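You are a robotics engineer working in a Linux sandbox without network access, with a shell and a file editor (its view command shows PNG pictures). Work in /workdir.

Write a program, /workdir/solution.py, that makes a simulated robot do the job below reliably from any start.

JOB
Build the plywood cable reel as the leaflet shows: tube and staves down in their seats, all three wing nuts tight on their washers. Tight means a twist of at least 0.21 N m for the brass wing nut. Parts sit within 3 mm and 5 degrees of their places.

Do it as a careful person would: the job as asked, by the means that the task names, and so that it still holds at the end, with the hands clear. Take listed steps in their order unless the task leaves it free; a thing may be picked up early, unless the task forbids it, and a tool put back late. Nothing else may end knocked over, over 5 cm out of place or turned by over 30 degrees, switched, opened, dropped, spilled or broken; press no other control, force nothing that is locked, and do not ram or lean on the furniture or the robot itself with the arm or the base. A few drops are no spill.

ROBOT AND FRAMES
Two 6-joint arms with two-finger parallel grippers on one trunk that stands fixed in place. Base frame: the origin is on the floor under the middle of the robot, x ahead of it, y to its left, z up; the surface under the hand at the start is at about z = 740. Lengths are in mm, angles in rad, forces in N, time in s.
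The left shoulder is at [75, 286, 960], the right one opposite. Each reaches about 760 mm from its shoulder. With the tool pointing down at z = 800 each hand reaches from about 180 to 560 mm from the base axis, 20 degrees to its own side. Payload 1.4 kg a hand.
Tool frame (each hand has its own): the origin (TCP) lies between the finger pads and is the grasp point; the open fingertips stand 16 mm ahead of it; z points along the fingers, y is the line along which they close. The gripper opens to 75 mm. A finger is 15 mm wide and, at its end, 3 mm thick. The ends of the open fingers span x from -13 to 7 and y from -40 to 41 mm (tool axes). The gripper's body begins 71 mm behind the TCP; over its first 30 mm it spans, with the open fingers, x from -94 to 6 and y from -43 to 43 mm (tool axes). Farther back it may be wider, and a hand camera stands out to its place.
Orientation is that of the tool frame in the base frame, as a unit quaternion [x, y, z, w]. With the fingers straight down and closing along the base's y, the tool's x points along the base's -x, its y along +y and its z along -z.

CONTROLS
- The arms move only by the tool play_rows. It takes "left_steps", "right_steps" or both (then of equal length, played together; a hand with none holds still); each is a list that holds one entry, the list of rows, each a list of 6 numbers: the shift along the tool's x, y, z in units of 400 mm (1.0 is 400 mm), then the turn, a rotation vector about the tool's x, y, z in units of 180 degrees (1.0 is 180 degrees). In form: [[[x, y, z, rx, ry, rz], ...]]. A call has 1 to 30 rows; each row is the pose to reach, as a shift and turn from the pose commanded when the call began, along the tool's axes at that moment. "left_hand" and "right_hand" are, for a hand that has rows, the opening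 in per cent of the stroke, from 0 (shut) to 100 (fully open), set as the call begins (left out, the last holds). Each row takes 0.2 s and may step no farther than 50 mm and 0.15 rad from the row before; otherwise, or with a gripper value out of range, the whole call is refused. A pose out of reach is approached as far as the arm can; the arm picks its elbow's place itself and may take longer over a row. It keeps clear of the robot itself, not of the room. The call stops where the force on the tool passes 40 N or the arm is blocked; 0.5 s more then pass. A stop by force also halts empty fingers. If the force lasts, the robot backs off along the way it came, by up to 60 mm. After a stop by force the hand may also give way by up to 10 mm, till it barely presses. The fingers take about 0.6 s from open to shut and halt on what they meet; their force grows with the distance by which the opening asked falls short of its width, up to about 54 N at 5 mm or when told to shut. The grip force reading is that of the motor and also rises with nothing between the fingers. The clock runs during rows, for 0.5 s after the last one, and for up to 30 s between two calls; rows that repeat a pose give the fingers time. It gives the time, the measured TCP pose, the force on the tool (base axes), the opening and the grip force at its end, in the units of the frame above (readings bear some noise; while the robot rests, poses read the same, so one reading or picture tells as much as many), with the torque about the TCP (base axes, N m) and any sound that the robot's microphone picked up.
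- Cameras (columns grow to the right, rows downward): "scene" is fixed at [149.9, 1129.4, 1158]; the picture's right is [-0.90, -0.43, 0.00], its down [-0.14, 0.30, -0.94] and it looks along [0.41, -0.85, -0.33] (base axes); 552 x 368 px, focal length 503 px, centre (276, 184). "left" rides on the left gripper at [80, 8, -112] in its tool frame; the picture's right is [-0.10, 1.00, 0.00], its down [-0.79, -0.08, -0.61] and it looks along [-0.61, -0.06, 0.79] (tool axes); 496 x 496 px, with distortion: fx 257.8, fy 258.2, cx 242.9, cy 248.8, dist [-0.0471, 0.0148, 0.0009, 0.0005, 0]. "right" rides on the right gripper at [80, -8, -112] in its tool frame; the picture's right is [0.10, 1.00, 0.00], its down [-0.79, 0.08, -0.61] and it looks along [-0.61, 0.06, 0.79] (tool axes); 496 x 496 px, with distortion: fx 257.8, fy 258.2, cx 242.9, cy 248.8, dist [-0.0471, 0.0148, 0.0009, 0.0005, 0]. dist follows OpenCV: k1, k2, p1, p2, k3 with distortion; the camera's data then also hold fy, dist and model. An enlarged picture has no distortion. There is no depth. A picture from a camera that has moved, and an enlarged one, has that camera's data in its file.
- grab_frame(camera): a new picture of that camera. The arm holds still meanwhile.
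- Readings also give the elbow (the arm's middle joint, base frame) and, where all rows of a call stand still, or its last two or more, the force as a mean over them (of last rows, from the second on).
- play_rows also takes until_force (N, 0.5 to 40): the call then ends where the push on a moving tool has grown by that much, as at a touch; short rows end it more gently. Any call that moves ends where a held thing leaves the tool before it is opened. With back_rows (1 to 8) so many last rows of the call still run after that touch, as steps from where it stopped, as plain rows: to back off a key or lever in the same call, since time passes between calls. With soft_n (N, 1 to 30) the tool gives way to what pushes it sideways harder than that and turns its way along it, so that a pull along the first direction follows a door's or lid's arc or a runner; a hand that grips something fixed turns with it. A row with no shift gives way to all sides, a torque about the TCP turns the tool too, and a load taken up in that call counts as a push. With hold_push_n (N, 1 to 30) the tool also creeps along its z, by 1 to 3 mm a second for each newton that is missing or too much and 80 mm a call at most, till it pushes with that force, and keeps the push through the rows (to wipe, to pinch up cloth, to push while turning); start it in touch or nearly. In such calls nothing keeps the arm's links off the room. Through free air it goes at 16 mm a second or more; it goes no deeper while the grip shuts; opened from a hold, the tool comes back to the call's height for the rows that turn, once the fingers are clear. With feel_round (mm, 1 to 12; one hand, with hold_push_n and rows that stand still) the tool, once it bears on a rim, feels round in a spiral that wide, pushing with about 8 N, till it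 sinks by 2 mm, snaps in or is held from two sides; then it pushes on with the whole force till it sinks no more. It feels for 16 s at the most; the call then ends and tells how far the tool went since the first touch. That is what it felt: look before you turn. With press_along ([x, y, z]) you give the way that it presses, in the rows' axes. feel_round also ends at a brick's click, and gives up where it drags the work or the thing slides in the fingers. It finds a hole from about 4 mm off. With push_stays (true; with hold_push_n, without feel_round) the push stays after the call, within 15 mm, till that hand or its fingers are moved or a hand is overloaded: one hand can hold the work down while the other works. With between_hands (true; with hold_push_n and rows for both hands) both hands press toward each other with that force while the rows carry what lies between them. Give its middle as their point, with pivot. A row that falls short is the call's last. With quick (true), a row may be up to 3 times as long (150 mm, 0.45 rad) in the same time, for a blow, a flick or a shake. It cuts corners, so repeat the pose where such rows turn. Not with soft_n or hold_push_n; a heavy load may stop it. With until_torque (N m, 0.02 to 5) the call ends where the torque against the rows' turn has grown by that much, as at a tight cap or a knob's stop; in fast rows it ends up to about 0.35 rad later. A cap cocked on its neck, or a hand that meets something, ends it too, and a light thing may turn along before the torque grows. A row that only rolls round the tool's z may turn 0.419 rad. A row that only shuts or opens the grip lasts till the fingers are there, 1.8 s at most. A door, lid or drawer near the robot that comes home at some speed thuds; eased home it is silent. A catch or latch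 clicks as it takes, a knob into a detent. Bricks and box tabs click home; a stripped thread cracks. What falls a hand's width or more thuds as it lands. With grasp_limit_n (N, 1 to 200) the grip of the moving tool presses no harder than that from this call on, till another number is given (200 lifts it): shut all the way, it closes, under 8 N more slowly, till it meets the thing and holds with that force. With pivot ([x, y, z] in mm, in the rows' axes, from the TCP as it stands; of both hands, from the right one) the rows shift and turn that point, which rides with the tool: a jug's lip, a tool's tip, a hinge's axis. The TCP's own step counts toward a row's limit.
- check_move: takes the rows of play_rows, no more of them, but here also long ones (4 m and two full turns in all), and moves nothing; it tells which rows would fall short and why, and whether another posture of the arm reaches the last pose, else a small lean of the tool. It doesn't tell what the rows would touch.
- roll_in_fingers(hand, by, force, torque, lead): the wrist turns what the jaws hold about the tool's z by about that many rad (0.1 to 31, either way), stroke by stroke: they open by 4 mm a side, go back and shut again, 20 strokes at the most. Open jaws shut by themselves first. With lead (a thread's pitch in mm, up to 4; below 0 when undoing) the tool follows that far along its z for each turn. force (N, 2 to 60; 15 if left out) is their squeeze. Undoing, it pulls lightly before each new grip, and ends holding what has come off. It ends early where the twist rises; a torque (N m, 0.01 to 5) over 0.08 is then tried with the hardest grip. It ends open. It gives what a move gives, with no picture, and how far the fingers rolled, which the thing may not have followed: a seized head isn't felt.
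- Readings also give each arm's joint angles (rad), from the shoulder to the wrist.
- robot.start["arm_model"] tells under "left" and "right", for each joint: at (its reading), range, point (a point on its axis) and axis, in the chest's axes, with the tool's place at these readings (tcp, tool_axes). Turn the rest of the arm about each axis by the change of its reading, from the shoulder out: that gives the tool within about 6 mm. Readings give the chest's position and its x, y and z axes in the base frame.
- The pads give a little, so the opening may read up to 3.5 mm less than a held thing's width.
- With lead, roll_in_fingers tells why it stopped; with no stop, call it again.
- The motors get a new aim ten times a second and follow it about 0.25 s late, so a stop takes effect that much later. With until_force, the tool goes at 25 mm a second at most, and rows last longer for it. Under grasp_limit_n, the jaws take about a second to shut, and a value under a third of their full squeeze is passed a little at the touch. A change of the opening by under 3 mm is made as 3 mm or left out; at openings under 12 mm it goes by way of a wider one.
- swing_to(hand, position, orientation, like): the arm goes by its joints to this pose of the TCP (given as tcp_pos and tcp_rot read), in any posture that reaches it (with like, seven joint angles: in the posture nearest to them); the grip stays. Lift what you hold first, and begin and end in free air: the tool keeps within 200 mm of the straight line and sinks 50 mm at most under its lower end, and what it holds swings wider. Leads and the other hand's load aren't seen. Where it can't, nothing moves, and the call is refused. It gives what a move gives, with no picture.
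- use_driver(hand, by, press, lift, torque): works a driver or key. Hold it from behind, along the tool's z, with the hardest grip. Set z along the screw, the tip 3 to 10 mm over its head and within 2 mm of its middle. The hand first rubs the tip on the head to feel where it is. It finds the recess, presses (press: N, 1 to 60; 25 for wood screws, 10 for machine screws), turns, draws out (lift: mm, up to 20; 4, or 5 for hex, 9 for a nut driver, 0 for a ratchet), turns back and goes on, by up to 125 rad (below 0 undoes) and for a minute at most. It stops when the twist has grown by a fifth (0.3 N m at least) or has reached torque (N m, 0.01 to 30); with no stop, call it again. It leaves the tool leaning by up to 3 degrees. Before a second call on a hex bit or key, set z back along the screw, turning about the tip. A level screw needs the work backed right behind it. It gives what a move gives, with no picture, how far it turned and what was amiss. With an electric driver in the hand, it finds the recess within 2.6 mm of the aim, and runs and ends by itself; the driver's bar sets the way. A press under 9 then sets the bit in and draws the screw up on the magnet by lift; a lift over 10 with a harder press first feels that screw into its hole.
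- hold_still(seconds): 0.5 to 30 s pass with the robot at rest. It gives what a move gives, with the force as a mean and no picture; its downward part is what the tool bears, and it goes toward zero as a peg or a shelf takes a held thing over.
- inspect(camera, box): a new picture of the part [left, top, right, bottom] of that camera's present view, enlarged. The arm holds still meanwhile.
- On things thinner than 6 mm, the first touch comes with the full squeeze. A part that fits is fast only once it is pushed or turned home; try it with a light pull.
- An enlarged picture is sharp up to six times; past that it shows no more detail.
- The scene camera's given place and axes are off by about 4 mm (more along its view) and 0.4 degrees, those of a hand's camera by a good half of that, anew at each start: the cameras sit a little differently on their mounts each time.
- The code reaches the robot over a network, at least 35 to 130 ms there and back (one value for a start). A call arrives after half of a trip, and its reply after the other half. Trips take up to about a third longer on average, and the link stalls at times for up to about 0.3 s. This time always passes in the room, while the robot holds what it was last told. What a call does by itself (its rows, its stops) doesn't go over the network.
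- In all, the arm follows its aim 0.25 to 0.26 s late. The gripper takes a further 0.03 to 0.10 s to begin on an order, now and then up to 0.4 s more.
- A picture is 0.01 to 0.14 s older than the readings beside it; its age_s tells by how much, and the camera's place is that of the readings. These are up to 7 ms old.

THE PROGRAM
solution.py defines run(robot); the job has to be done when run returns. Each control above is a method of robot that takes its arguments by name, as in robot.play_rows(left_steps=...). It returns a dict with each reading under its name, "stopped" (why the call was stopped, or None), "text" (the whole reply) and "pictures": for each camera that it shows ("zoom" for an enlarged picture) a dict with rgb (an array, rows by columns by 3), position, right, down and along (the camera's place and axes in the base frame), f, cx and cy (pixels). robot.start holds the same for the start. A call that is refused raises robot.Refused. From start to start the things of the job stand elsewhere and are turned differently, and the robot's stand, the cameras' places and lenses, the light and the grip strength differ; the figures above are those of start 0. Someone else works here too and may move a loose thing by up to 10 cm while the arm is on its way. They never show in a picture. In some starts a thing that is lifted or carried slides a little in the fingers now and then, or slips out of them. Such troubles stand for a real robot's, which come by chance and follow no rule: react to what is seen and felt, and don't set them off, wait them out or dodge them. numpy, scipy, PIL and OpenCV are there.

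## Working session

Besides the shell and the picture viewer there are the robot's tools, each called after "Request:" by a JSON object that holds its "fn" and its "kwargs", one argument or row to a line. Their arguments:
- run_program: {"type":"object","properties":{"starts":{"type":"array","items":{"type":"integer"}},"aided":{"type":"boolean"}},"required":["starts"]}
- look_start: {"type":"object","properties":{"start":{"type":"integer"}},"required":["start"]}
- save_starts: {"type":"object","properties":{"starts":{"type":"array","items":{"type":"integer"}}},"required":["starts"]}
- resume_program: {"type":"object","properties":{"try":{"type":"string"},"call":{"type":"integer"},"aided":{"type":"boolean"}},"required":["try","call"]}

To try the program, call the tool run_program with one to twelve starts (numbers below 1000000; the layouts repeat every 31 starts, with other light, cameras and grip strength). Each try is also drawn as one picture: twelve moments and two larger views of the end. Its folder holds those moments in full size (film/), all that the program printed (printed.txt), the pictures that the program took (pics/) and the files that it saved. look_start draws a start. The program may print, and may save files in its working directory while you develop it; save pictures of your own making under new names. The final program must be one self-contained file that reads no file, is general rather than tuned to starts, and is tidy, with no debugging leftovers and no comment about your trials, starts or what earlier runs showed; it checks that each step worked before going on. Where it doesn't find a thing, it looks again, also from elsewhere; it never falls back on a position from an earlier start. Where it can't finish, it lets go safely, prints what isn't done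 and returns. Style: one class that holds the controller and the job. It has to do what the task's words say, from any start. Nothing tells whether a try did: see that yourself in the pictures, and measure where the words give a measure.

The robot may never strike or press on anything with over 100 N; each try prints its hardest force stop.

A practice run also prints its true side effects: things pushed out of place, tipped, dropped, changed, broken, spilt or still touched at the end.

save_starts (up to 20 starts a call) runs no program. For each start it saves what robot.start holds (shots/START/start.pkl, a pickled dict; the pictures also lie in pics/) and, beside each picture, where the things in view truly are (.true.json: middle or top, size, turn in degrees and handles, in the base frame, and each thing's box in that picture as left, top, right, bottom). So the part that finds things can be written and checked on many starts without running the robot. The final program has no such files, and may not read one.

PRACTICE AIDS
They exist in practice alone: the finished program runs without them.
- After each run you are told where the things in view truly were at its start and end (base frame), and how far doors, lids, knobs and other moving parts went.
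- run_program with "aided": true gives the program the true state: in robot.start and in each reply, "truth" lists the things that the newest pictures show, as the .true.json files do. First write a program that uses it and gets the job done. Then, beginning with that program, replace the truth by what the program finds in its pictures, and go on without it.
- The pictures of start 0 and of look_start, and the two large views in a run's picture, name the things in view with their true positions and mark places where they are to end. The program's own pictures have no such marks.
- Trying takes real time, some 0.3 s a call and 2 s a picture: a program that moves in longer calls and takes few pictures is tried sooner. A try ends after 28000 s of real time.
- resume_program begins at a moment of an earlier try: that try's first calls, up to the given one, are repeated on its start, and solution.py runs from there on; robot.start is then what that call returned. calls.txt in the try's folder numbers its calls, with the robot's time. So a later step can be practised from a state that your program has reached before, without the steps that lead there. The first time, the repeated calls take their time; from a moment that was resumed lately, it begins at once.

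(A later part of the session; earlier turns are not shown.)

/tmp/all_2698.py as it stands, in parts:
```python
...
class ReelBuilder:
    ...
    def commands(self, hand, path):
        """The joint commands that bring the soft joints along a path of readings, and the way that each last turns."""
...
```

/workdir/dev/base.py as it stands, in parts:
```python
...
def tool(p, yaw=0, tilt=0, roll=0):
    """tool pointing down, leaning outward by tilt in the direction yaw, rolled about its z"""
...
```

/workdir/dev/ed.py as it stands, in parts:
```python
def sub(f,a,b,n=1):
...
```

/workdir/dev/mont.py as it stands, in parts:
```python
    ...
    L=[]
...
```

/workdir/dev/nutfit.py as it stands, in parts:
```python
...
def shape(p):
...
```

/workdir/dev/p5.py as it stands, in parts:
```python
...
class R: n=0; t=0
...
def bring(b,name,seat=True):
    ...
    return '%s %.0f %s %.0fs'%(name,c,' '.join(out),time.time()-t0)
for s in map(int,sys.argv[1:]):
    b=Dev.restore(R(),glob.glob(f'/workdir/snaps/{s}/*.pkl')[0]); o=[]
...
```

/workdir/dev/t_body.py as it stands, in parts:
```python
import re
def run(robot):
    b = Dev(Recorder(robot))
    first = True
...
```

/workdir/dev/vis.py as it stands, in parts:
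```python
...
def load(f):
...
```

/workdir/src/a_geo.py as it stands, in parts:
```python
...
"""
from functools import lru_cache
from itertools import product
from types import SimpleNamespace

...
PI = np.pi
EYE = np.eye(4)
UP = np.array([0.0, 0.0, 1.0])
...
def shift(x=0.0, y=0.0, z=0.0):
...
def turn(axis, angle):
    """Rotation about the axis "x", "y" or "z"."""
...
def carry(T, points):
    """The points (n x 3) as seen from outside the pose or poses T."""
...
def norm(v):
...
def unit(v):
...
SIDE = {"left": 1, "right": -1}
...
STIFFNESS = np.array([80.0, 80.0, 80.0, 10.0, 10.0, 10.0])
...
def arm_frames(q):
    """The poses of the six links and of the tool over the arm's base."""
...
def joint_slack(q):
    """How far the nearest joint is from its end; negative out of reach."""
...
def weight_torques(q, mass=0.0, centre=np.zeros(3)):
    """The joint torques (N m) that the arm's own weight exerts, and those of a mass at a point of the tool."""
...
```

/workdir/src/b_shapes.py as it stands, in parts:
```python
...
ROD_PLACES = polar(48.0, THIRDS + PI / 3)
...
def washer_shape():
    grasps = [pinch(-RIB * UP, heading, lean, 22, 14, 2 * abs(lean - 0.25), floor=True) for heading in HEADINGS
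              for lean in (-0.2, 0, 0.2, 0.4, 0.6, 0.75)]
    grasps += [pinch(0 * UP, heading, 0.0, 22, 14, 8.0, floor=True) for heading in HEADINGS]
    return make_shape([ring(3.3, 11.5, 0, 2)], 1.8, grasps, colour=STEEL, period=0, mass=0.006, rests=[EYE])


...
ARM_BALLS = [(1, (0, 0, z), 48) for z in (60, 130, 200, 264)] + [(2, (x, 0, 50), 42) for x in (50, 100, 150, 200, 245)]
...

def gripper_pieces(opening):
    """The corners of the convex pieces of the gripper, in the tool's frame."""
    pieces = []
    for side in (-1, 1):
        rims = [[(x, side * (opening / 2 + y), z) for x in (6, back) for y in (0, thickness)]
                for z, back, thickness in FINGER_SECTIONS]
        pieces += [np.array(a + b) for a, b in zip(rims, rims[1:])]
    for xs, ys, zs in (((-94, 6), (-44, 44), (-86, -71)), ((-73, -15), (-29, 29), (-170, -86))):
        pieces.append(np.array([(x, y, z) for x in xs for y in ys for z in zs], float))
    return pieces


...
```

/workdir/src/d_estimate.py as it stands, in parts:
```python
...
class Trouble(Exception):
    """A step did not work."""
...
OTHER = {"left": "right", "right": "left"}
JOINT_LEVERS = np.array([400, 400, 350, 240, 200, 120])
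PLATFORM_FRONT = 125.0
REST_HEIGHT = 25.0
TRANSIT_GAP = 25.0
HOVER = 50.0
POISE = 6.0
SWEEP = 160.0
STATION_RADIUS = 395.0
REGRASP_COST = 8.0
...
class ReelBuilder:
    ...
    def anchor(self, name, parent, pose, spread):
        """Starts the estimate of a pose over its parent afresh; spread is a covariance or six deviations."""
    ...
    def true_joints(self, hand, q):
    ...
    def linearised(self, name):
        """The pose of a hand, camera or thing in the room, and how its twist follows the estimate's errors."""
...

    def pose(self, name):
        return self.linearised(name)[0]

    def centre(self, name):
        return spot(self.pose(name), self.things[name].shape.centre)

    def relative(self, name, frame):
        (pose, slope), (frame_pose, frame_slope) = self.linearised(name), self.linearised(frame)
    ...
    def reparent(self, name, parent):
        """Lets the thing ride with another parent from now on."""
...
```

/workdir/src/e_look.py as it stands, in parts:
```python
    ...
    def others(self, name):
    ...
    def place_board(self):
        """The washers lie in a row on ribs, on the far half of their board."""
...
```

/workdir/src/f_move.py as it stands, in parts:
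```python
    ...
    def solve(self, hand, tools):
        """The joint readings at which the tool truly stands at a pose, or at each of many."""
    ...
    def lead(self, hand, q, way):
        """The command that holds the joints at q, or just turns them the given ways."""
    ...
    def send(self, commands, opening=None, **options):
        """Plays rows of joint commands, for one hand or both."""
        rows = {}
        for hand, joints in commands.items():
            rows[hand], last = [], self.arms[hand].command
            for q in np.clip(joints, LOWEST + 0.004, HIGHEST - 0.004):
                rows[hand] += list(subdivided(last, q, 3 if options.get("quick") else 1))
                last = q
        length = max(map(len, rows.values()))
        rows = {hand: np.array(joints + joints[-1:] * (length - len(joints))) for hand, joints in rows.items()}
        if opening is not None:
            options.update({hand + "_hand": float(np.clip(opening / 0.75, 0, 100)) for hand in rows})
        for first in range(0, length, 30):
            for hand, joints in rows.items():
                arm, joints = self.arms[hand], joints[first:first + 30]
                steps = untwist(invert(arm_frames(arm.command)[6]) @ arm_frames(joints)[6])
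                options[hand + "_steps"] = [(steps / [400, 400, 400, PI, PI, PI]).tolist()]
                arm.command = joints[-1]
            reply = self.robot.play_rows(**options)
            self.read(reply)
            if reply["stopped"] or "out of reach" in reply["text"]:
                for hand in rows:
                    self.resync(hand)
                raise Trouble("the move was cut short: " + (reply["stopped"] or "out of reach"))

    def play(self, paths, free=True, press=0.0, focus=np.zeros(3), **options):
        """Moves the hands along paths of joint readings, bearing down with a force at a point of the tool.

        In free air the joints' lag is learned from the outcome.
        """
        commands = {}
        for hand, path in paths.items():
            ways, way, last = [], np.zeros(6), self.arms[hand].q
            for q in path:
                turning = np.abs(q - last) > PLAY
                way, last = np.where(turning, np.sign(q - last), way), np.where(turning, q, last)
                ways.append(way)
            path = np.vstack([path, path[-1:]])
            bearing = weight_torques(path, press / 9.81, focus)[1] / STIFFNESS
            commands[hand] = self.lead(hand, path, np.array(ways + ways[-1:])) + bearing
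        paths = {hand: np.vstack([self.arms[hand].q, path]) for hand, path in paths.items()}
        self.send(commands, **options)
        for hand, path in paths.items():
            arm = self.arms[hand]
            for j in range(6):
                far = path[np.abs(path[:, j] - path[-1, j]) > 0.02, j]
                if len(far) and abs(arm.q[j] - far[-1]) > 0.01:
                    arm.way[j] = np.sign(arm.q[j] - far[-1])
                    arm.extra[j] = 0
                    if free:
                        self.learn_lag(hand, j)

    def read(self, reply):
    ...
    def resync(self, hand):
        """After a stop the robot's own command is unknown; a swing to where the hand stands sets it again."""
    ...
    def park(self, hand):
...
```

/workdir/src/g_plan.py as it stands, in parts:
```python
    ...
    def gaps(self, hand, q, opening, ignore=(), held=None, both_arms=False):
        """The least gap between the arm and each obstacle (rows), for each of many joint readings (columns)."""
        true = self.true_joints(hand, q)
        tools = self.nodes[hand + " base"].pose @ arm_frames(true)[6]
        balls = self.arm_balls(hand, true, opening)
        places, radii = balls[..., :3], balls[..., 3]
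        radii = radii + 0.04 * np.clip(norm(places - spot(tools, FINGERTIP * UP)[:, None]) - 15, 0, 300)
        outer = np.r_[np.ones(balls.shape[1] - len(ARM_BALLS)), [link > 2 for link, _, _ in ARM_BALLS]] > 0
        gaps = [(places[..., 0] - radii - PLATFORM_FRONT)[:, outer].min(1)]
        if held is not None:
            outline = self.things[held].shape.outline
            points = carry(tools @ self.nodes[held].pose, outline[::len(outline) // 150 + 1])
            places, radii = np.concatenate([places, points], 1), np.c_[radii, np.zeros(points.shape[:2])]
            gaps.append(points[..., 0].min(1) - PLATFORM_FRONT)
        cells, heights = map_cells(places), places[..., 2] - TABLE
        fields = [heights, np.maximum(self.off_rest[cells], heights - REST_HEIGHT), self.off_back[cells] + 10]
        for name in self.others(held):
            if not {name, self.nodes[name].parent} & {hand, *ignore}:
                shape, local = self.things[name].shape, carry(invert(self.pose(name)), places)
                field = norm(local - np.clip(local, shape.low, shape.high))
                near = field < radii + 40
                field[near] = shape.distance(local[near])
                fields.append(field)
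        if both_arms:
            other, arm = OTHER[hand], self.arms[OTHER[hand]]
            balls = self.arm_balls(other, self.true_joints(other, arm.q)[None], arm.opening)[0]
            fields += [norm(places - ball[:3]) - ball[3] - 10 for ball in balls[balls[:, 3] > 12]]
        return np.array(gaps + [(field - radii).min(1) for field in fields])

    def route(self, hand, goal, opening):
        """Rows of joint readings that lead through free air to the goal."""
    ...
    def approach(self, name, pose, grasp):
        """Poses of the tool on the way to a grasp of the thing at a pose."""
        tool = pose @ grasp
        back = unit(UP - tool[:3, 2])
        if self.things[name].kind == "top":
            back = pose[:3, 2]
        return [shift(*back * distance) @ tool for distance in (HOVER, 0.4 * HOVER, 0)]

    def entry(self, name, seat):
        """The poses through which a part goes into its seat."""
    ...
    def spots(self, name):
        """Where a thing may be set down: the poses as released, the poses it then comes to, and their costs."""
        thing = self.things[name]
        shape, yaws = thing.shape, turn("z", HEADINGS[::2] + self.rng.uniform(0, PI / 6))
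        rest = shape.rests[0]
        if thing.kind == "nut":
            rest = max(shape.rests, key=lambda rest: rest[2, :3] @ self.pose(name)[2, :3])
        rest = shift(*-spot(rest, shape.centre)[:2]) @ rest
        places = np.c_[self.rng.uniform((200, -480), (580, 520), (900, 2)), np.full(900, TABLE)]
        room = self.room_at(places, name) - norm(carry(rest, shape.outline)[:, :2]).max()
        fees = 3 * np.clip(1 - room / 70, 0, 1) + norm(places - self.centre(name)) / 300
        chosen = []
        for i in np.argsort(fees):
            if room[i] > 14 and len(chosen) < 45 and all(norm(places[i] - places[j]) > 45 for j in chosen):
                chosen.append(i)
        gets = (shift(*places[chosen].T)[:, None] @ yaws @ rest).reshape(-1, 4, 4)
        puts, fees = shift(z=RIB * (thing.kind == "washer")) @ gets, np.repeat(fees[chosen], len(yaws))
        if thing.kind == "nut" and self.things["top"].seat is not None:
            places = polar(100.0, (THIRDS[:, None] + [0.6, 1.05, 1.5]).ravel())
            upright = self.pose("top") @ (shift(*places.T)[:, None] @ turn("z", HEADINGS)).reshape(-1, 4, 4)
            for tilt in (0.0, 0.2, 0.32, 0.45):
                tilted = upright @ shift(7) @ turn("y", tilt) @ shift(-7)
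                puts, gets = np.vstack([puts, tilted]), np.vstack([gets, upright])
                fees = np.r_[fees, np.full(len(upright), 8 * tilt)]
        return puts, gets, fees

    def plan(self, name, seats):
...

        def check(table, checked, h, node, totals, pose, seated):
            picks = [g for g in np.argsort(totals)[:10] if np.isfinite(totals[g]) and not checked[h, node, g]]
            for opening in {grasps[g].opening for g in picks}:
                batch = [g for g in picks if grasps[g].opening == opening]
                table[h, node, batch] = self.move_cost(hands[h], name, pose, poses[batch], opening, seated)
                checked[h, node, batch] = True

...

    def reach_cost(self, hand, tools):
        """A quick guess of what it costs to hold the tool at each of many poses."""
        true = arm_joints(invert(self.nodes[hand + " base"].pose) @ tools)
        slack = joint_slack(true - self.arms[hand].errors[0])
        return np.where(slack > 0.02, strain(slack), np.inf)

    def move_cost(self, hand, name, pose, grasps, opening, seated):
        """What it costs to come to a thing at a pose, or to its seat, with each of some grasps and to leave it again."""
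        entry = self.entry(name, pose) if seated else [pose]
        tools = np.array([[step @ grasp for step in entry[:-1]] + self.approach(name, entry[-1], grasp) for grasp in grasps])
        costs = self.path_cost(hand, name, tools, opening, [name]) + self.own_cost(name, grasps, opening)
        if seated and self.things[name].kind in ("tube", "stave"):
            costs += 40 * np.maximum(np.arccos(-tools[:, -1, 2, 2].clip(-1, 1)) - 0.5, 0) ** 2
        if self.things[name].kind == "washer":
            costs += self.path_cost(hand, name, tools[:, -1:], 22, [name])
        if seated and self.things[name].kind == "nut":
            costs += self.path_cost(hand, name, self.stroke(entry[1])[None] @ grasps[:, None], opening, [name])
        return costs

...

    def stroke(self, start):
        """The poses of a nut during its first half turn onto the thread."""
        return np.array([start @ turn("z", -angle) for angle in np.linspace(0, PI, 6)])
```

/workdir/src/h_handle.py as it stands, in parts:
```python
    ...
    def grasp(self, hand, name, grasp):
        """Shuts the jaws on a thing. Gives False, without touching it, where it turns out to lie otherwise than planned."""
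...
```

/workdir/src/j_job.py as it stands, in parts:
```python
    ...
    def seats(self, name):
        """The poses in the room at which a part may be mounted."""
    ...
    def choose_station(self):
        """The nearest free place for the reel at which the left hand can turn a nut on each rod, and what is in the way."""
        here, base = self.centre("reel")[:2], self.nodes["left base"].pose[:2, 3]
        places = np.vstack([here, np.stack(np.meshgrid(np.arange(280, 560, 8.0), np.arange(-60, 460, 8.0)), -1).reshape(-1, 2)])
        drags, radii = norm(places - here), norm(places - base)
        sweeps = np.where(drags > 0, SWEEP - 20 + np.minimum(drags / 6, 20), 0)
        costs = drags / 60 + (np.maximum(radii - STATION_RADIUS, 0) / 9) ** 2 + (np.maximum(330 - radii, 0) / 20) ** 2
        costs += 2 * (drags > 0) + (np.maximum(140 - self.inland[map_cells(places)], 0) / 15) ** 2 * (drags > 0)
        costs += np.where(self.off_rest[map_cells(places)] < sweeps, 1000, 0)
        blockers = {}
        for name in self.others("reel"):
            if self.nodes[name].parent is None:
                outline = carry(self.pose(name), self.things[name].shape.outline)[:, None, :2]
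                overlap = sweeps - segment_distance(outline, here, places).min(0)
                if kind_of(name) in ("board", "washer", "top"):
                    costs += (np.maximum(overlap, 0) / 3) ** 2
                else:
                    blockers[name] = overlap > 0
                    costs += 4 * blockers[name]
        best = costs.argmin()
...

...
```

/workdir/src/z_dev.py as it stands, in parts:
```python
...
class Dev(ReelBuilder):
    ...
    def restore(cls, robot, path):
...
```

```bash
cd /workdir; python3 - <<'E'
import json,glob,numpy as np,collections
D=collections.defaultdict(list)
for s in range(31):
    for f in glob.glob(f'shots/{s}/pics/*.true.json'):
        for t in json.load(open(f))['things']:
            D[t['name']].append((s,*t['centre'],t['tilt']))
for n,v in D.items():
    v=np.unique(np.array(v),axis=0); r=np.minimum(np.hypot(v[:,1]-60,v[:,2]-300),np.hypot(v[:,1]-60,v[:,2]+300))
    print(n,len(v),'x',v[:,1].min(),v[:,1].max(),'y',v[:,2].min(),v[:,2].max(),'z',v[:,3].min(),v[:,3].max(), 'far',[(int(v[i,0]),int(r[i])) for i in np.argsort(-r)[:6]], 'tilts',sorted(set(v[:,4].astype(int))))
E
cat runs/024_start6/printed.txt | tail -8; cat dev/replay.py
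```

```text
bottom flange with tie rods 31 x 391.0 575.0 y -3.0 292.0 z 820.0 820.0 far [(12, 572), (14, 518), (9, 496), (17, 491), (24, 478), (30, 476)] tilts [np.int64(0)]
arbor tube 31 x 392.0 781.0 y -50.0 490.0 z 808.0 808.0 far [(14, 745), (8, 715), (17, 711), (0, 685), (24, 679), (29, 678)] tilts [np.int64(0)]
drum stave 93 x 249.0 732.0 y -396.0 18.0 z 803.0 803.0 far [(11, 677), (14, 673), (18, 670), (9, 661), (12, 643), (30, 641)] tilts [np.int64(0)]
top flange 31 x 329.0 597.0 y 342.0 679.0 z 762.0 768.0 far [(21, 630), (11, 596), (14, 592), (28, 585), (17, 581), (4, 574)] tilts [np.int64(0), np.int64(8), np.int64(9), np.int64(10), np.int64(11)]
hub plate 31 x 509.0 716.0 y -246.0 27.0 z 748.0 748.0 far [(10, 702), (28, 679), (30, 672), (24, 657), (21, 653), (14, 652)] tilts [np.int64(0)]
wide washer 91 x 325.0 488.0 y -269.0 71.0 z 757.0 757.0 far [(4, 511), (14, 510), (14, 509), (4, 502), (22, 501), (14, 486)] tilts [np.int64(0)]
brass wing nut 93 x 223.0 686.0 y -337.0 381.0 z 745.0 753.0 far [(16, 649), (3, 634), (11, 559), (28, 556), (24, 545), (6, 542)] tilts [np.int64(0), np.int64(91), np.int64(113), np.int64(161)]
hardware board 31 x 300.0 453.0 y -225.0 27.0 z 748.0 748.0 far [(4, 480), (14, 480), (24, 457), (22, 449), (11, 449), (27, 446)] tilts [np.int64(0)]
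flange rest 13 x 372.0 505.0 y 263.0 563.0 z 752.0 752.0 far [(26, 487), (29, 464), (6, 442), (8, 437), (22, 437), (3, 431)] tilts [np.int64(0)]
left hand would fall short: row 1, 2, 3, 4, 5, 6, 7, 8, 9, 10, 11, 12, 13, 14, 15, 16, 17, 18, 19, 20, 21, 22, 23, 24, 25, 26, 27, 28, 29, 30 (row 1: the arm would meet the other arm; short by 232.0 mm and 0.0 rad; no clear posture reaches the last pose from here)
left 760 -200:(the arm would @265) -200:(the arm would @265) -130:(the arm would @265) -130:(the arm would @265) -60:(the arm would @265) -60:(the arm would @265) 0:x163[65,8,877] 0:(the arm would @265) 60:x163[65,68,878] 60:x223[159,52,816] 130:x163[65,137,878] 130:x223[159,123,816] 200:x187[88,208,878] 200:x223[159,193,816] 480:x163[65,488,878] 480:x109[45,486,816] 600:- 600:-
left 830 -200:(the arm would @265) -200:(the arm would @265) -130:(the arm would @265) -130:(the arm would @265) -60:(the arm would @265) -60:(the arm would @265) 0:(the arm would @265) 0:(the arm would @265) 60:x163[65,67,948] 60:(the arm would @253) 130:x163[65,138,948] 130:x211[147,123,886] 200:x163[65,207,948] 200:x211[147,193,886] 480:x163[64,487,948] 480:- 600:- 600:-
left 920 -200:(the arm would @265) -200:(the arm would @265) -130:(the arm would @265) -130:(the arm would @265) -60:(the arm would @265) -60:(the arm would @265) 0:(the arm would @265) 0:(the arm would @265) 60:- 60:(the arm would @265) 130:- 130:- 200:x115[16,208,1038] 200:x97[33,192,976] 480:- 480:- 600:- 600:-
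right 760 -130:x163[65,-137,878] -130:x223[159,-123,816] 0:x163[65,-8,877] 0:x223[159,6,816] 130:(the arm would @265) 130:(the arm would @265)
right 830 -130:x163[65,-138,948] -130:x211[147,-123,886] 0:x163[65,-7,948] 0:x211[147,7,886] 130:(the arm would @265) 130:(the arm would @265)
right 920 -130:- -130:- 0:- 0:- 130:(the arm would @265) 130:(the arm would @265)
import time,sys,glob,json,pickle,os
sys.path.insert(0,'/workdir/dev')
for f in sorted(glob.glob('/workdir/src/*.py')): 
    pass
_src=''.join(open(f).read() for f in sorted(glob.glob('/workdir/src/[a-z]_*.py')))
open('/tmp/all_%d.py'%os.getpid(),'w').write(_src)
exec(compile(_src,'/tmp/all_%d.py'%os.getpid(),'exec'))
from mont import mont
class Replay:
    class Refused(Exception): pass
    def __init__(self,run):
        d=pickle.load(open(run+'/log.pkl','rb')); self.start=d['start']; self.log=d['log']; self.i=0
        self.pics=[f for f in sorted(glob.glob(run+'/pics/*.png')) if not os.path.basename(f).startswith('000')]; self.k=0
    def __getattr__(self,name):
        def call(**k):
            n,a,r=self.log[self.i]; self.i+=1
            assert n==name,(n,name,self.i)
            r=dict(r); r['pictures']={c:dict(p) for c,p in r.get('pictures',{}).items()}
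            for p in r['pictures'].values():
                p['rgb']=cv2.imread(self.pics[self.k])[:,:,::-1].copy(); self.k+=1
            return r
        return call
NAMES={'bottom flange with tie rods':'reel','arbor tube':'tube','drum stave':'stave','top flange':'top','hub plate':'hub','wide washer':'washer','brass wing nut':'nut','hardware board':'board'}
def truth(start):
    out={}
    for f in glob.glob(f'/workdir/shots/{start%31}/pics/*.true.json'):
        for t in json.load(open(f))['things']: out[(t['name'],tuple(t['centre']))]=t
    return list(out.values())
def run_truth(b):
    out={}
    for r in [b.robot.start]+[e[2] for e in b.robot.log]:
        for t in r.get('truth',[]): out[(t['name'],tuple(t['centre']))]=t
    return list(out.values())
def bbox_centre(b,name):
    sh=b.things[name].shape; return spot(b.pose(name),(sh.low+sh.high)/2)
def compare(b,tr):
    out=[]; off=bbox_centre(b,'reel')-[x for x in tr if NAMES.get(x['name'])=='reel'][0]['centre']
    for name,t in b.things.items():
        c=bbox_centre(b,name)-off*(name!='reel'); cand=[x for x in tr if NAMES.get(x['name'])==t.kind]
        if not cand: out.append(f'{name}: ? {c.round()}'); continue
        x=min(cand,key=lambda x:norm(x['centre']-c)); P=b.pose(name)
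        yaw=np.degrees(np.arctan2(P[1,0],P[0,0])); tilt=np.degrees(np.arccos(np.clip(P[2,2],-1,1)))
        e=c-x['centre']; dy={'reel':wrap(yaw-x['yaw']+90,120),'stave':wrap(yaw-x['yaw'],360),'nut':wrap(yaw-x['yaw']-90,360),'top':wrap(yaw-x['yaw']+90,120),'hub':wrap(yaw-x['yaw']+90,120)}.get(t.kind,0)
        if norm(e)>3.5 or abs(dy)>4 or abs(tilt-x['tilt'])>3: out.append(f"{name}:{e.round().astype(int).tolist()} dy{dy:.0f} t{tilt:.0f}/{x['tilt']}")
    return out
def overlay(b,v,k=1):
    im=cv2.resize(v.rgb,None,fx=k,fy=k,interpolation=cv2.INTER_CUBIC)
    for name,t in b.things.items():
        Z=invert(v.pose)@b.pose(name); e=b.visible_edges(v,name,t.shape,Z)
        for u in project(v,carry(Z,e[:,0])): cv2.circle(im,tuple(int(x*4) for x in ((u+.5)*k-.5)),3,(0,255,0),-1,cv2.LINE_AA,2)
    return im
```

```bash
cd /workdir; cp -r src bak/018; cat dev/ed.py; cat > /tmp/e1.py <<'E'
import sys; sys.path.insert(0,'/workdir/dev')
from ed import sub
sub('src/d_estimate.py','''    def pose(self, name):
        return self.linearised(name)[0]
''','''    def pose(self, name):
        if name is None:
            return EYE
        if name in SIDE:
            return self.nodes[name + " base"].pose @ arm_frames(self.true_joints(name, self.arms[name].q))[6]
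        return self.pose(self.nodes[name].parent) @ self.nodes[name].pose
''')
sub('src/d_estimate.py','''PLATFORM_FRONT = 125.0
''','''PLATFORM_FRONT = 125.0
# Below this height the robot's own guard keeps the gripper farther from the trunk.
GUARD_HEIGHT, GUARD_FRONT = 900.0, 162.0
''')
# moving
sub('src/f_move.py','''            if reply["stopped"] or "out of reach" in reply["text"]:
                for hand in rows:
                    self.resync(hand)
                raise Trouble("the move was cut short: " + (reply["stopped"] or "out of reach"))
''','''            shortfalls = [float(mm) for mm in re.findall(r"short by ([0-9.]+) mm", reply["text"])]
            if reply["stopped"] or "out of reach" in reply["text"]:
                for hand in rows:
                    self.resync(hand)
                if reply["stopped"] or max(shortfalls, default=np.inf) > 10:
                    raise Trouble("the move was cut short: " + (reply["stopped"] or "out of reach"))
''')
sub('src/a_geo.py','''from functools import lru_cache
''','''import re
from functools import lru_cache
''')
sub('src/a_geo.py','''from itertools import product
''','')
sub('src/f_move.py','''            path = np.vstack([path, path[-1:]])
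            bearing = weight_torques(path, press / 9.81, focus)[1] / STIFFNESS
            commands[hand] = self.lead(hand, path, np.array(ways + ways[-1:])) + bearing
''','''            rests = 2 if options.get("quick") else 1
            path = np.vstack([path] + rests * [path[-1:]])
            bearing = weight_torques(path, press / 9.81, focus)[1] / STIFFNESS
            commands[hand] = self.lead(hand, path, np.array(ways + rests * ways[-1:])) + bearing
''')
sub('src/f_move.py','''                    if free:
''','''                    if free and not options.get("quick"):
''')
# planning
sub('src/g_plan.py','''        gaps = [(places[..., 0] - radii - PLATFORM_FRONT)[:, outer].min(1)]
''','''        guarded = (places[..., 2] < GUARD_HEIGHT) & (np.abs(places[..., 1]) < 260)
        guarded[:, -len(ARM_BALLS) - CAMERA_BALLS:-len(ARM_BALLS)] = False
        gaps = [(places[..., 0] - radii - np.where(guarded, GUARD_FRONT, PLATFORM_FRONT))[:, outer].min(1)]
''')
sub('src/b_shapes.py','''

def gripper_pieces(opening):''','''CAMERA_BALLS = 5


def gripper_pieces(opening):''')
sub('src/g_plan.py','''        back = unit(UP - tool[:3, 2])
        if self.things[name].kind == "top":
            back = pose[:3, 2]
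        return [shift(*back * distance) @ tool for distance in (HOVER, 0.4 * HOVER, 0)]
''','''        back = pose[..., :3, 2] if self.things[name].kind == "top" else unit(UP - tool[..., :3, 2])
        return [shift(*(back * distance).T) @ tool for distance in (HOVER, 0.4 * HOVER, 0)]
''')
sub('src/g_plan.py','''self.rng.uniform((200, -480)''','''self.rng.uniform((250, -480)''')
s=open('src/g_plan.py').read()
a=s.index('        def check(table'); b=s.index('    def reach_cost')
s=s[:a]+'''        openings = np.array([grasp.opening for grasp in grasps])

        def check(table, checked, totals, places, first_seat):
            """Puts the full cost in the place of the quick guess, for the moves that lie on the cheapest chains."""
            totals = np.where(checked, np.inf, totals).ravel()
            picks = np.argpartition(totals, 50)[:50]
            h, node, g = np.unravel_index(picks[np.isfinite(totals[picks])], table.shape)
            sorts = np.c_[h, openings[g], node >= first_seat]
            for side, opening, seated in np.unique(sorts, axis=0):
                batch = (sorts == [side, opening, seated]).all(1)
                table[h[batch], node[batch], g[batch]] = self.move_cost(
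                    hands[int(side)], name, places[node[batch]], poses[g[batch]], opening, seated)
            checked[h, node, g] = True

        for _ in range(250):
            values = fees + np.where(np.arange(len(puts)) < staging, np.inf, 0.0)
            reached = np.r_[0, np.full(staging, np.inf)]
            for _ in range(4):
                onward = put_costs + values[:, None]
                totals = get_costs + costs + onward.min(1)[:, None]
                values[:staging] = fees[:staging] + totals[:, 1:].min((0, 2)) + REGRASP_COST
                holding = ((reached[:, None] + get_costs).min(1) + costs)[:, None]
                reached[1:] = fees[:staging] + (holding + put_costs[:, :staging]).min((0, 2)) + REGRASP_COST
            if np.isinf(totals[:, 0].min()):
                break
            chain, node = [], 0
            while not chain or chain[-1][3] < staging and len(chain) < 5:
                h, g = np.unravel_index(totals[:, node].argmin(), totals[:, node].shape)
                chain.append((h, g, node, onward[h, :, g].argmin()))
                node = chain[-1][3] + 1
            if all(get_checked[h, node, g] and put_checked[h, target, g] for h, g, node, target in chain):
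                h, g, _, target = chain[0]
                self.chain = [(hands[h], g, round(totals[h, node, g], 1), puts[target][:3, 3].round()) for h, g, node, target in chain]
                return SimpleNamespace(hand=hands[h], grasp=grasps[g], index=g, place=puts[target], last=target >= staging,
                                       result=gets[target + 1] if target < staging else puts[target])
            check(get_costs, get_checked, reached[:, None] + totals, gets, np.inf)
            check(put_costs, put_checked, holding + onward, puts, np.inf if seats is None else staging)
        raise Trouble(f"no way to move the {name}")

'''+s[b:]
open('src/g_plan.py','w').write(s)
sub('src/g_plan.py','''        tools = np.array([[step @ grasp for step in entry[:-1]] + self.approach(name, entry[-1], grasp) for grasp in grasps])
''','''        tools = np.stack([step @ grasps for step in entry[:-1]] + self.approach(name, entry[-1], grasps), 1)
''')
sub('src/g_plan.py','''self.stroke(entry[1])[None] @ grasps[:, None], opening''','''np.stack(list(self.stroke(entry[1])[:, None].reshape(6, -1, 4, 4) @ grasps), 1), opening''')
sub('src/g_plan.py','''np.stack(list(self.stroke(entry[1])[:, None].reshape(6, -1, 4, 4) @ grasps), 1), opening''','''np.stack([pose @ grasps for pose in self.stroke(entry[1])], 1), opening''')
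sub('src/g_plan.py','''        return np.array([start @ turn("z", -angle) for angle in np.linspace(0, PI, 6)])''','''        return [start @ turn("z", -angle) for angle in np.linspace(0, PI, 6)]''')
E
python3 /tmp/e1.py && (time python3 dev/p5.py 0 10 6) 2>&1 | tail -20
```

```text
def sub(f,a,b,n=1):
    f='/workdir/src/'+f if not f.startswith(('/','src','dev')) else f
    s=open(f).read(); assert s.count(a)>=1,(f,a); assert n==0 or s.count(a)==n,(f,a,s.count(a)); open(f,'w').write(s.replace(a,b))
[19 0s] plan stave 1 r117/3 0s
[19 0s] plan stave 2 l11/0 0s
[19 0s] plan top l66/3 0s
[19 0s] plan hub l148/4 0s
[19 0s] plan washer 0 l159/9 10s
[19 0s] plan washer 1 l158/9 8s
[19 0s] plan washer 2 l158/10 3s
[19 0s] plan nut 0 r53/47 r2/21 l1/5 6s
[19 0s] plan nut 0 r2/21 l1/5 2s
[19 0s] plan nut 0 l1/5 1s
[19 0s] plan nut 1 l4/40 r2/21 l1/5 2s
[19 0s] plan nut 1 r2/21 l1/5 2s
[19 0s] plan nut 1 l1/5 1s
[19 0s] plan nut 2 l2/22 l1/7 1s
[19 0s] plan nut 2 l1/7 1s
6 tube 3 L(29>29,10,18) 8s | stave 0 0 L(29>29,12,15) 4s | stave 1 3 R(43>43,16,26) 14s | stave 2 0 L(29>29,25,14) 0s | top 3 L(20>20,12,15) 1s | hub 4 L(23>23,10,16) 7s | washer 0 9 L(0>0,18,36) 7s | washer 1 9 L(0>0,37,10) 5s | washer 2 10 L(0>0,9,42) 3s | nut 0 47 R~(48>46,21,21) R(0>87,24,17) L(15>15,12,14) 10s | nut 1 40 L(1>0,17,20) R(0>87,13,17) L(15>15,12,11) 6s | nut 2 22 L(2>87,23,20) L(15>15,19,22) 3s

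real	2m26.068s
user	2m45.474s
sys	0m4.891s
```

```bash
cd /workdir; sed -i 's/b=Dev.restore(R(),glob.glob(f.\/workdir\/snaps\/{s}\/\*.pkl.)\[0\]); o=\[\]/&; b.say=lambda *a:0; b.place_board()/' dev/p5.py; grep -n "restore" dev/p5.py; export OMP_NUM_THREADS=1 OPENBLAS_NUM_THREADS=1; (time python3 dev/p5.py 0 1 2 3 4 5 > /tmp/a.txt) 2>&1 | grep real & (python3 dev/p5.py 6 7 8 9 10 11 > /tmp/b.txt); wait; cat /tmp/a.txt /tmp/b.txt
```

```text
25:    b=Dev.restore(R(),glob.glob(f'/workdir/snaps/{s}/*.pkl')[0]); o=[]; b.say=lambda *a:0; b.place_board()
real	4m48.815s
0 nut 2 9 L(7>7,12,8) 0s | tube 11 L(57>57,17,10) L(0>0,18,40) 11s | stave 0 2 R(29>29,12,11) 0s | stave 1 3 L(43>43,25,17) 3s | stave 2 3 R(43>43,14,24) 5s | top 5 L(11>20,11,22) 0s | hub 4 R(43>43,19,13) 1s | washer 0 16 L(35>34,20,12) 3s | washer 1 14 L(0>0,25,38) 4s | washer 2 16 L(35>34,15,10) 2s | nut 0 48 R~(45>46,19,19) R(0>87,26,18) L(15>15,14,14) 7s | nut 1 36 R(7>7,12,12) R(0>87,28,17) L(15>15,14,11) 5s | !!! nut 2 no way to move the nut 2
1 tube 3 L(29>29,10,15) 5s | stave 0 12 R(29>29,9,13) L(29>29,15,12) 5s | stave 1 11 R(57>57,17,15) 1s | stave 2 22 R(14>14,15,24) R(57>57,14,27) 6s | top 6 L(3>11,14,16) 0s | hub 4 L(48>49,15,13) 1s | washer 0 11 L(0>0,11,15) 2s | washer 1 14 L(0>0,37,40) 2s | washer 2 11 L(0>0,19,17) 2s | nut 0 48 R~(48>46,21,13) R(0>87,13,17) L(15>15,13,18) 7s | nut 1 23 R(6>94,16,18) L(15>15,13,14) 3s | nut 2 23 R(3>87,12,17) L(15>15,13,16) 3s
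2 tube 4 L(43>43,11,11) 2s | stave 0 1 L(29>29,14,35) 3s | !!! stave 1 no free way for the left arm | stave 2 10 R(29>29,13,10) L(29>29,22,13) 1s | top 3 L(10>20,26,19) 1s | hub 4 L(43>43,11,12) 1s | washer 0 10 L(0>0,10,15) 2s | washer 1 10 L(0>0,17,18) 2s | washer 2 13 L(0>0,15,20) 2s | nut 0 39 L(1>0,11,17) R(0>87,26,19) L(15>15,14,21) 10s | nut 1 21 R(1>87,13,23) L(15>15,14,18) 3s | nut 2 26 R(8>94,16,20) L(15>15,12,14) 3s
3 tube 4 L(43>43,12,25) 10s | !!! stave 0 no free way for the left arm | stave 1 0 L(29>29,4,16) 2s | stave 2 10 R(29>29,14,8) L(29>29,22,13) 1s | top 4 L(11>20,30,23) 0s | hub 4 L(34>34,11,15) 1s | washer 0 10 L(0>0,12,18) 2s | washer 1 10 L(0>0,20,15) 2s | washer 2 13 L(0>0,15,17) 2s | nut 0 48 L~(44>46,23,30) R(0>95,15,26) L(15>15,11,16) 12s | !!! nut 1 no way to move the nut 1 | !!! nut 2 no way to move the nut 2
4 tube 10 L(57>57,13,12) L(0>0,11,27) 5s | stave 0 13 R(29>29,14,9) R(43>43,16,28) 12s | stave 1 6 R(43>43,18,16) 1s | stave 2 5 L(43>43,26,12) 0s | top 4 L(29>29,15,13) 0s | hub 4 L(43>43,12,12) 1s | washer 0 14 L(0>0,26,39) 4s | washer 1 16 L(23>23,16,11) 3s | washer 2 12 L(0>0,30,9) 3s | nut 0 21 R(1>87,30,20) L(15>15,13,18) 4s | nut 1 48 R~(46>46,20,11) R(0>87,27,17) L(15>15,13,16) 7s | nut 2 41 R(10>7,15,18) R(0>87,28,25) L(15>15,13,18) 6s
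5 tube 3 L(29>29,11,11) 3s | !!! stave 0 no free way for the left arm | stave 1 12 R(29>29,13,13) R(43>43,18,20) 4s | stave 2 15 R(57>57,11,33) 3s | top 3 L(20>20,9,12) 0s | hub 4 L(43>43,17,16) 4s | washer 0 11 L(0>0,18,14) 3s | washer 1 13 L(0>0,37,38) 2s | washer 2 12 L(0>0,18,19) 2s | nut 0 20 R(1>95,21,18) L(15>15,13,11) 3s | !!! nut 1 no way to move the nut 1 | !!! nut 2 no way to move the nut 2
6 tube 3 L(29>29,10,18) 9s | stave 0 0 L(29>29,12,15) 4s | stave 1 3 R(43>43,16,26) 15s | stave 2 0 L(29>29,25,14) 0s | top 3 L(20>20,12,15) 1s | hub 4 L(23>23,10,16) 8s | washer 0 10 L(0>0,10,16) 2s | washer 1 11 L(0>0,14,21) 2s | washer 2 11 L(0>0,22,18) 2s | nut 0 47 R~(33>32,21,21) R(0>87,23,17) L(15>15,12,14) 10s | nut 1 40 L(1>0,17,20) R(0>87,13,17) L(15>15,12,11) 6s | nut 2 22 L(2>87,23,20) L(15>15,19,22) 3s
7 tube 4 L(43>43,12,22) 12s | !!! stave 0 no free way for the left arm | stave 1 10 R(14>14,12,20) L(29>29,23,20) 3s | stave 2 11 R(29>29,13,18) L(29>29,23,14) 1s | top 3 L(10>20,27,12) 0s | hub 5 L(49>49,15,15) 1s | washer 0 11 L(0>0,18,39) 2s | washer 1 16 L(23>23,18,13) 2s | washer 2 10 L(0>0,13,15) 2s | nut 0 47 R~(44>46,20,6) R(0>95,25,25) L(15>15,17,25) 7s | nut 1 36 L(1>0,31,11) R(0>95,30,23) L(15>15,17,23) 6s | !!! nut 2 no way to move the nut 2
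8 tube 12 R(57>57,14,11) 3s | stave 0 3 L(43>43,24,10) 0s | stave 1 3 R(43>43,12,29) 6s | stave 2 12 R(43>43,24,15) R(43>43,17,20) 1s | top 3 L(20>20,9,18) 0s | hub 4 L(43>43,32,17) 9s | washer 0 12 L(0>0,22,38) 4s | washer 1 13 L(0>0,39,9) 2s | washer 2 16 L(35>34,23,15) 2s | nut 0 22 R(2>87,26,18) L(15>15,14,16) 3s | nut 1 23 R(2>87,21,16) L(15>15,14,14) 3s | nut 2 51 R~(47>46,14,9) R(0>87,10,17) L(15>15,14,15) 6s
9 tube 3 L(29>29,10,10) 2s | stave 0 11 R(57>57,15,20) 11s | stave 1 11 R(57>57,17,13) 0s | stave 2 13 R(14>14,13,8) L(43>43,24,14) 2s | top 2 L(20>20,11,12) 0s | hub 5 R(49>49,17,13) 1s | washer 0 16 L(35>34,19,12) 2s | washer 1 13 L(0>0,22,10) 3s | washer 2 16 L(35>34,20,11) 2s | nut 0 48 R~(45>46,18,9) R(0>87,13,22) L(15>15,12,16) 6s | nut 1 37 R(6>7,9,20) R(0>87,28,25) L(15>15,12,18) 5s | !!! nut 2 no way to move the nut 2
10 tube 3 L(29>29,10,8) 1s | stave 0 3 L(43>43,12,23) 5s | stave 1 3 L(43>43,16,12) 0s | stave 2 11 R(29>29,14,19) L(29>29,21,22) 6s | top 3 L(20>20,10,27) 1s | !!! hub no way to move the hub | washer 0 13 L(0>0,15,40) 3s | washer 1 10 L(0>0,20,15) 2s | washer 2 16 L(35>34,16,15) 2s | nut 0 47 R~(45>46,19,14) R(0>95,22,18) L(15>15,12,14) 7s | nut 1 21 R(1>95,14,25) L(15>15,12,11) 4s | !!! nut 2 no way to move the nut 2
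11 tube 6 L(43>43,13,20) 9s | stave 0 11 L(57>57,23,16) 1s | stave 1 10 R(14>14,22,25) L(29>29,21,24) 7s | !!! stave 2 no way to move the stave 2 | !!! top no way to move the top | hub 4 L(43>43,16,13) 1s | washer 0 10 L(0>0,15,21) 3s | washer 1 10 L(0>0,18,16) 2s | washer 2 15 L(0>0,10,12) 2s | nut 0 21 L(0>87,37,28) L(15>15,19,26) 3s | nut 1 21 R(2>95,19,16) L(15>15,11,16) 3s | nut 2 51 L~(30>32,19,9) R(0>95,14,23) L(15>15,11,16) 6s
```

```bash
cd /workdir; cat > dev/p7.py <<'E'
# dry run up to a named part, then pickle-less interactive debugging:  exec after setting S (layout) and UPTO
src=open('/workdir/dev/p5.py').read(); exec(src[:src.index('for s in map')])
def upto(s,stop):
    b=Dev.restore(R(),glob.glob(f'/workdir/snaps/{s}/*.pkl')[0]); b.say=lambda *a:0; b.place_board()
    place,blk=b.choose_station(); b.kept=(b.centre('reel')[:2],place)
    for name in blk: bring(b,name,False)
    b.nodes['reel'].pose[:2,3]=place; b.kept=None
    for name in ['tube','stave 0','stave 1','stave 2','top','hub','washer 0','washer 1','washer 2','nut 0','nut 1','nut 2']:
        if name==stop: return b
        if name.startswith('nut') or FULL: bring(b,name); continue
        b.anchor(name,None,b.seats(name)[0],np.ones(6)); b.reparent(name,'reel'); b.things[name].seat=b.nodes[name].pose
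FULL=False
def labels(b,hand,ignore=(),held=None):
    return ['platform']+['heldplat']*(held is not None)+['table','rest','back']+[n for n in b.others(held) if not {n,b.nodes[n].parent}&{hand,*ignore}]
def why(b,hand,q,opening,ignore=(),held=None,both=False):
    g=b.gaps(hand,np.atleast_2d(q),opening,ignore,held,both).min(1); L=labels(b,hand,ignore,held); L+=['arm']*(len(g)-len(L))
    return ' '.join('%s:%.0f'%(L[i],g[i]) for i in np.argsort(g)[:3])
E
cat > /tmp/q1.py <<'E'
exec(open('/workdir/dev/p7.py').read())
for s,nm in ((3,'nut 1'),(5,'nut 1'),(0,'nut 2')):
    b=upto(s,nm); seats=b.seats(nm); print(s,'reel',b.centre('reel'), 'r',norm(b.centre('reel')[:2]-[60,300]))
    G=b.things[nm].shape.grasps
    for k in range(len(seats)//24):
        S=seats[24*k:24*k+24]; P=np.array([G[0].pose]*24)
        c=b.move_cost('left',nm,S,P,G[0].opening,True)
        print(' rod',S[0][:3,3],'r',norm(S[0][:2,3]-[60,300]).round(),c.round())
        tools=np.stack([p@P for p in b.stroke(b.entry(nm,S)[1])]+[e@P for e in b.entry(nm,S)]+b.approach(nm,b.entry(nm,S)[-1],P),1); q=b.solve('left',tools); sl=joint_slack(q); i=sl.min(1).argmax(); print('   slack',sl[i]); print('   ',[why(b,'left',x,G[0].opening,[nm]) for x in q[i] if np.isfinite(x).all()][-4:])
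b=upto(6,'washer 0'); nm='washer 0'; G=b.things[nm].shape.grasps; P=np.array([g.pose for g in G])
c=b.move_cost('left',nm,b.pose(nm),P,G[0].opening,False); print('get',c[:144].reshape(24,6).min(0),c[144:].min())
c=np.array([b.move_cost('left',nm,S,P,G[0].opening,True) for S in b.seats(nm)[::24]]); print('put',c[:,:144].reshape(3,24,6).min(1),c[:,144:].min(1))
E
OMP_NUM_THREADS=1 python3 /tmp/q1.py
```

```text
3 reel [457.89 274.64 746.76] r 398.694872077823
 rod [432.71 234.06 888.41] r 379.0 [inf inf inf inf inf inf inf inf inf inf inf inf inf inf inf inf inf inf  4.  3.  4. inf inf inf]
   slack [0.28 0.46 0.56 0.55 0.43 0.25 0.22 0.28 0.37 0.18 0.29 0.37]
    ['hub:4 washer 1:6 top:6', 'hub:41 rod 1:44 washer 1:52', 'rod 1:19 washer 1:23 hub:24', 'hub:4 washer 1:6 top:6']
 rod [503.96 276.91 888.41] r 445.0 [inf inf inf inf inf inf inf inf inf inf inf inf inf inf inf inf inf inf inf inf inf inf inf inf]
   slack [0.16 0.35 0.44 0.4  0.25 0.03 0.09 0.16 0.25 0.04 0.17 0.25]
    ['hub:4 washer 2:6 top:6', 'hub:41 rod 2:44 washer 2:52', 'hub:16 rod 2:19 washer 2:23', 'hub:4 washer 2:6 top:6']
5 reel [447.82 201.67 746.59] r 400.09330506541414
 rod [470.24 246.81 888.14] r 414.0 [ 5. inf inf inf inf inf inf inf inf inf inf inf inf inf inf inf inf inf inf inf inf inf  4.  3.]
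   slack [0.28 0.47 0.56 0.55 0.42 0.22 0.22 0.28 0.37 0.17 0.29 0.37]
    ['hub:4 washer 0:6 top:6', 'hub:41 rod 0:44 washer 0:52', 'rod 0:19 washer 0:23 hub:24', 'hub:4 washer 0:6 top:6']
 rod [473.76 163.74 888.3 ] r 436.0 [inf inf inf inf inf inf inf inf inf inf inf inf inf inf inf inf inf inf inf inf inf inf  4.  6.]
   slack [0.25 0.43 0.52 0.49 0.34 0.14 0.18 0.25 0.34 0.14 0.26 0.34]
    ['hub:4 washer 2:6 top:6', 'hub:41 rod 2:44 washer 2:52', 'hub:19 rod 2:19 washer 2:23', 'hub:4 washer 2:6 top:6']
0 reel [433.76 178.47 746.6 ] r 393.0171851775402
 rod [479.98 176.86 888.21] r 438.0 [inf inf inf inf inf inf inf inf inf inf inf inf inf inf inf inf inf inf inf inf inf inf inf inf]
   slack [0.23 0.41 0.47 0.41 0.24 0.03 0.16 0.23 0.33 0.12 0.25 0.33]
    ['hub:4 washer 2:6 top:6', 'hub:41 rod 2:44 washer 2:52', 'hub:16 rod 2:19 washer 2:23', 'hub:4 washer 2:6 top:6']
get [11.16  7.62  7.2   6.78  6.6   6.52] 1.3055485160472957
put [[ 9.48 10.24  9.67  9.24  8.99  8.93]
 [ 9.48 10.27  9.67  9.24  8.99  8.93]
 [ 9.52 10.83  9.67  9.24  8.97  8.92]] [0.44 0.54 1.49]
```

```bash
cd /workdir; cat > /tmp/e2.py <<'E'
import sys; sys.path.insert(0,'/workdir/dev')
from ed import sub
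sub('src/b_shapes.py','22, 14, 8.0, floor=True','22, 14, 20.0, floor=True')
sub('src/g_plan.py','''        return [start @ turn("z", -angle) for angle in np.linspace(0, PI, 6)]''','''        return [seat @ shift(z=8) @ turn("z", -angle) for angle in np.linspace(0, PI, 6)]''')
sub('src/g_plan.py','def stroke(self, start):','def stroke(self, seat):')
sub('src/g_plan.py','np.stack([pose @ grasps for pose in self.stroke(entry[1])], 1)','np.stack([step @ grasps for step in self.stroke(pose)], 1)')
sub('src/d_estimate.py','STATION_RADIUS = 395.0','FARTHEST_ROD = 420.0')
sub('src/j_job.py','''        costs = drags / 60 + (np.maximum(radii - STATION_RADIUS, 0) / 9) ** 2''','''        farthest = norm(places[:, None] - here + carry(self.pose("reel"), ROD_PLACES)[:, :2] - base).max(1)
        costs = drags / 60 + (np.maximum(farthest - FARTHEST_ROD, 0) / 9) ** 2''')
E
python3 /tmp/e2.py; cat > /tmp/q1.py <<'E'
exec(open('/workdir/dev/p7.py').read())
FULL=True
def go(b,h,tool,opening):
    park(b,OTHER[h]); q=b.solve(h,tool); arm=b.arms[h]
    try: rows=b.route(h,q,opening)
    except Trouble:
        print('from',b.pose(h)[:3,3],why(b,h,arm.q,opening,(),arm.held,True),'| to',tool[:3,3],why(b,h,q,opening,(),arm.held,True),'held',arm.held, arm.q, q); raise
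    b.arms[h].q=q; return len(rows)
for s in (3,5,7,2):
    try: upto(s,'top')
    except Trouble as e: print(s,e)
E
OMP_NUM_THREADS=1 python3 /tmp/q1.py
```

```text
from [ 340.97 -159.18  904.74] stave 1:40 table:48 platform:111 | to [352.38 297.05 897.87] reel:29 rod 0:35 table:41 held stave 0 [-1.05  0.83 -0.62  0.87  0.14 -0.17] [-0.18  0.11  0.45  0.99  0.54 -1.46]
3 no free way for the left arm
from [ 362.44 -156.96  905.02] table:49 stave 2:61 nut 2:62 | to [430.13 299.49 897.56] reel:29 rod 0:35 table:41 held stave 0 [-1.03  0.93 -0.79  1.    0.25 -0.62] [-0.03  0.15  0.46  0.47  0.12 -0.31]
5 no free way for the left arm
```

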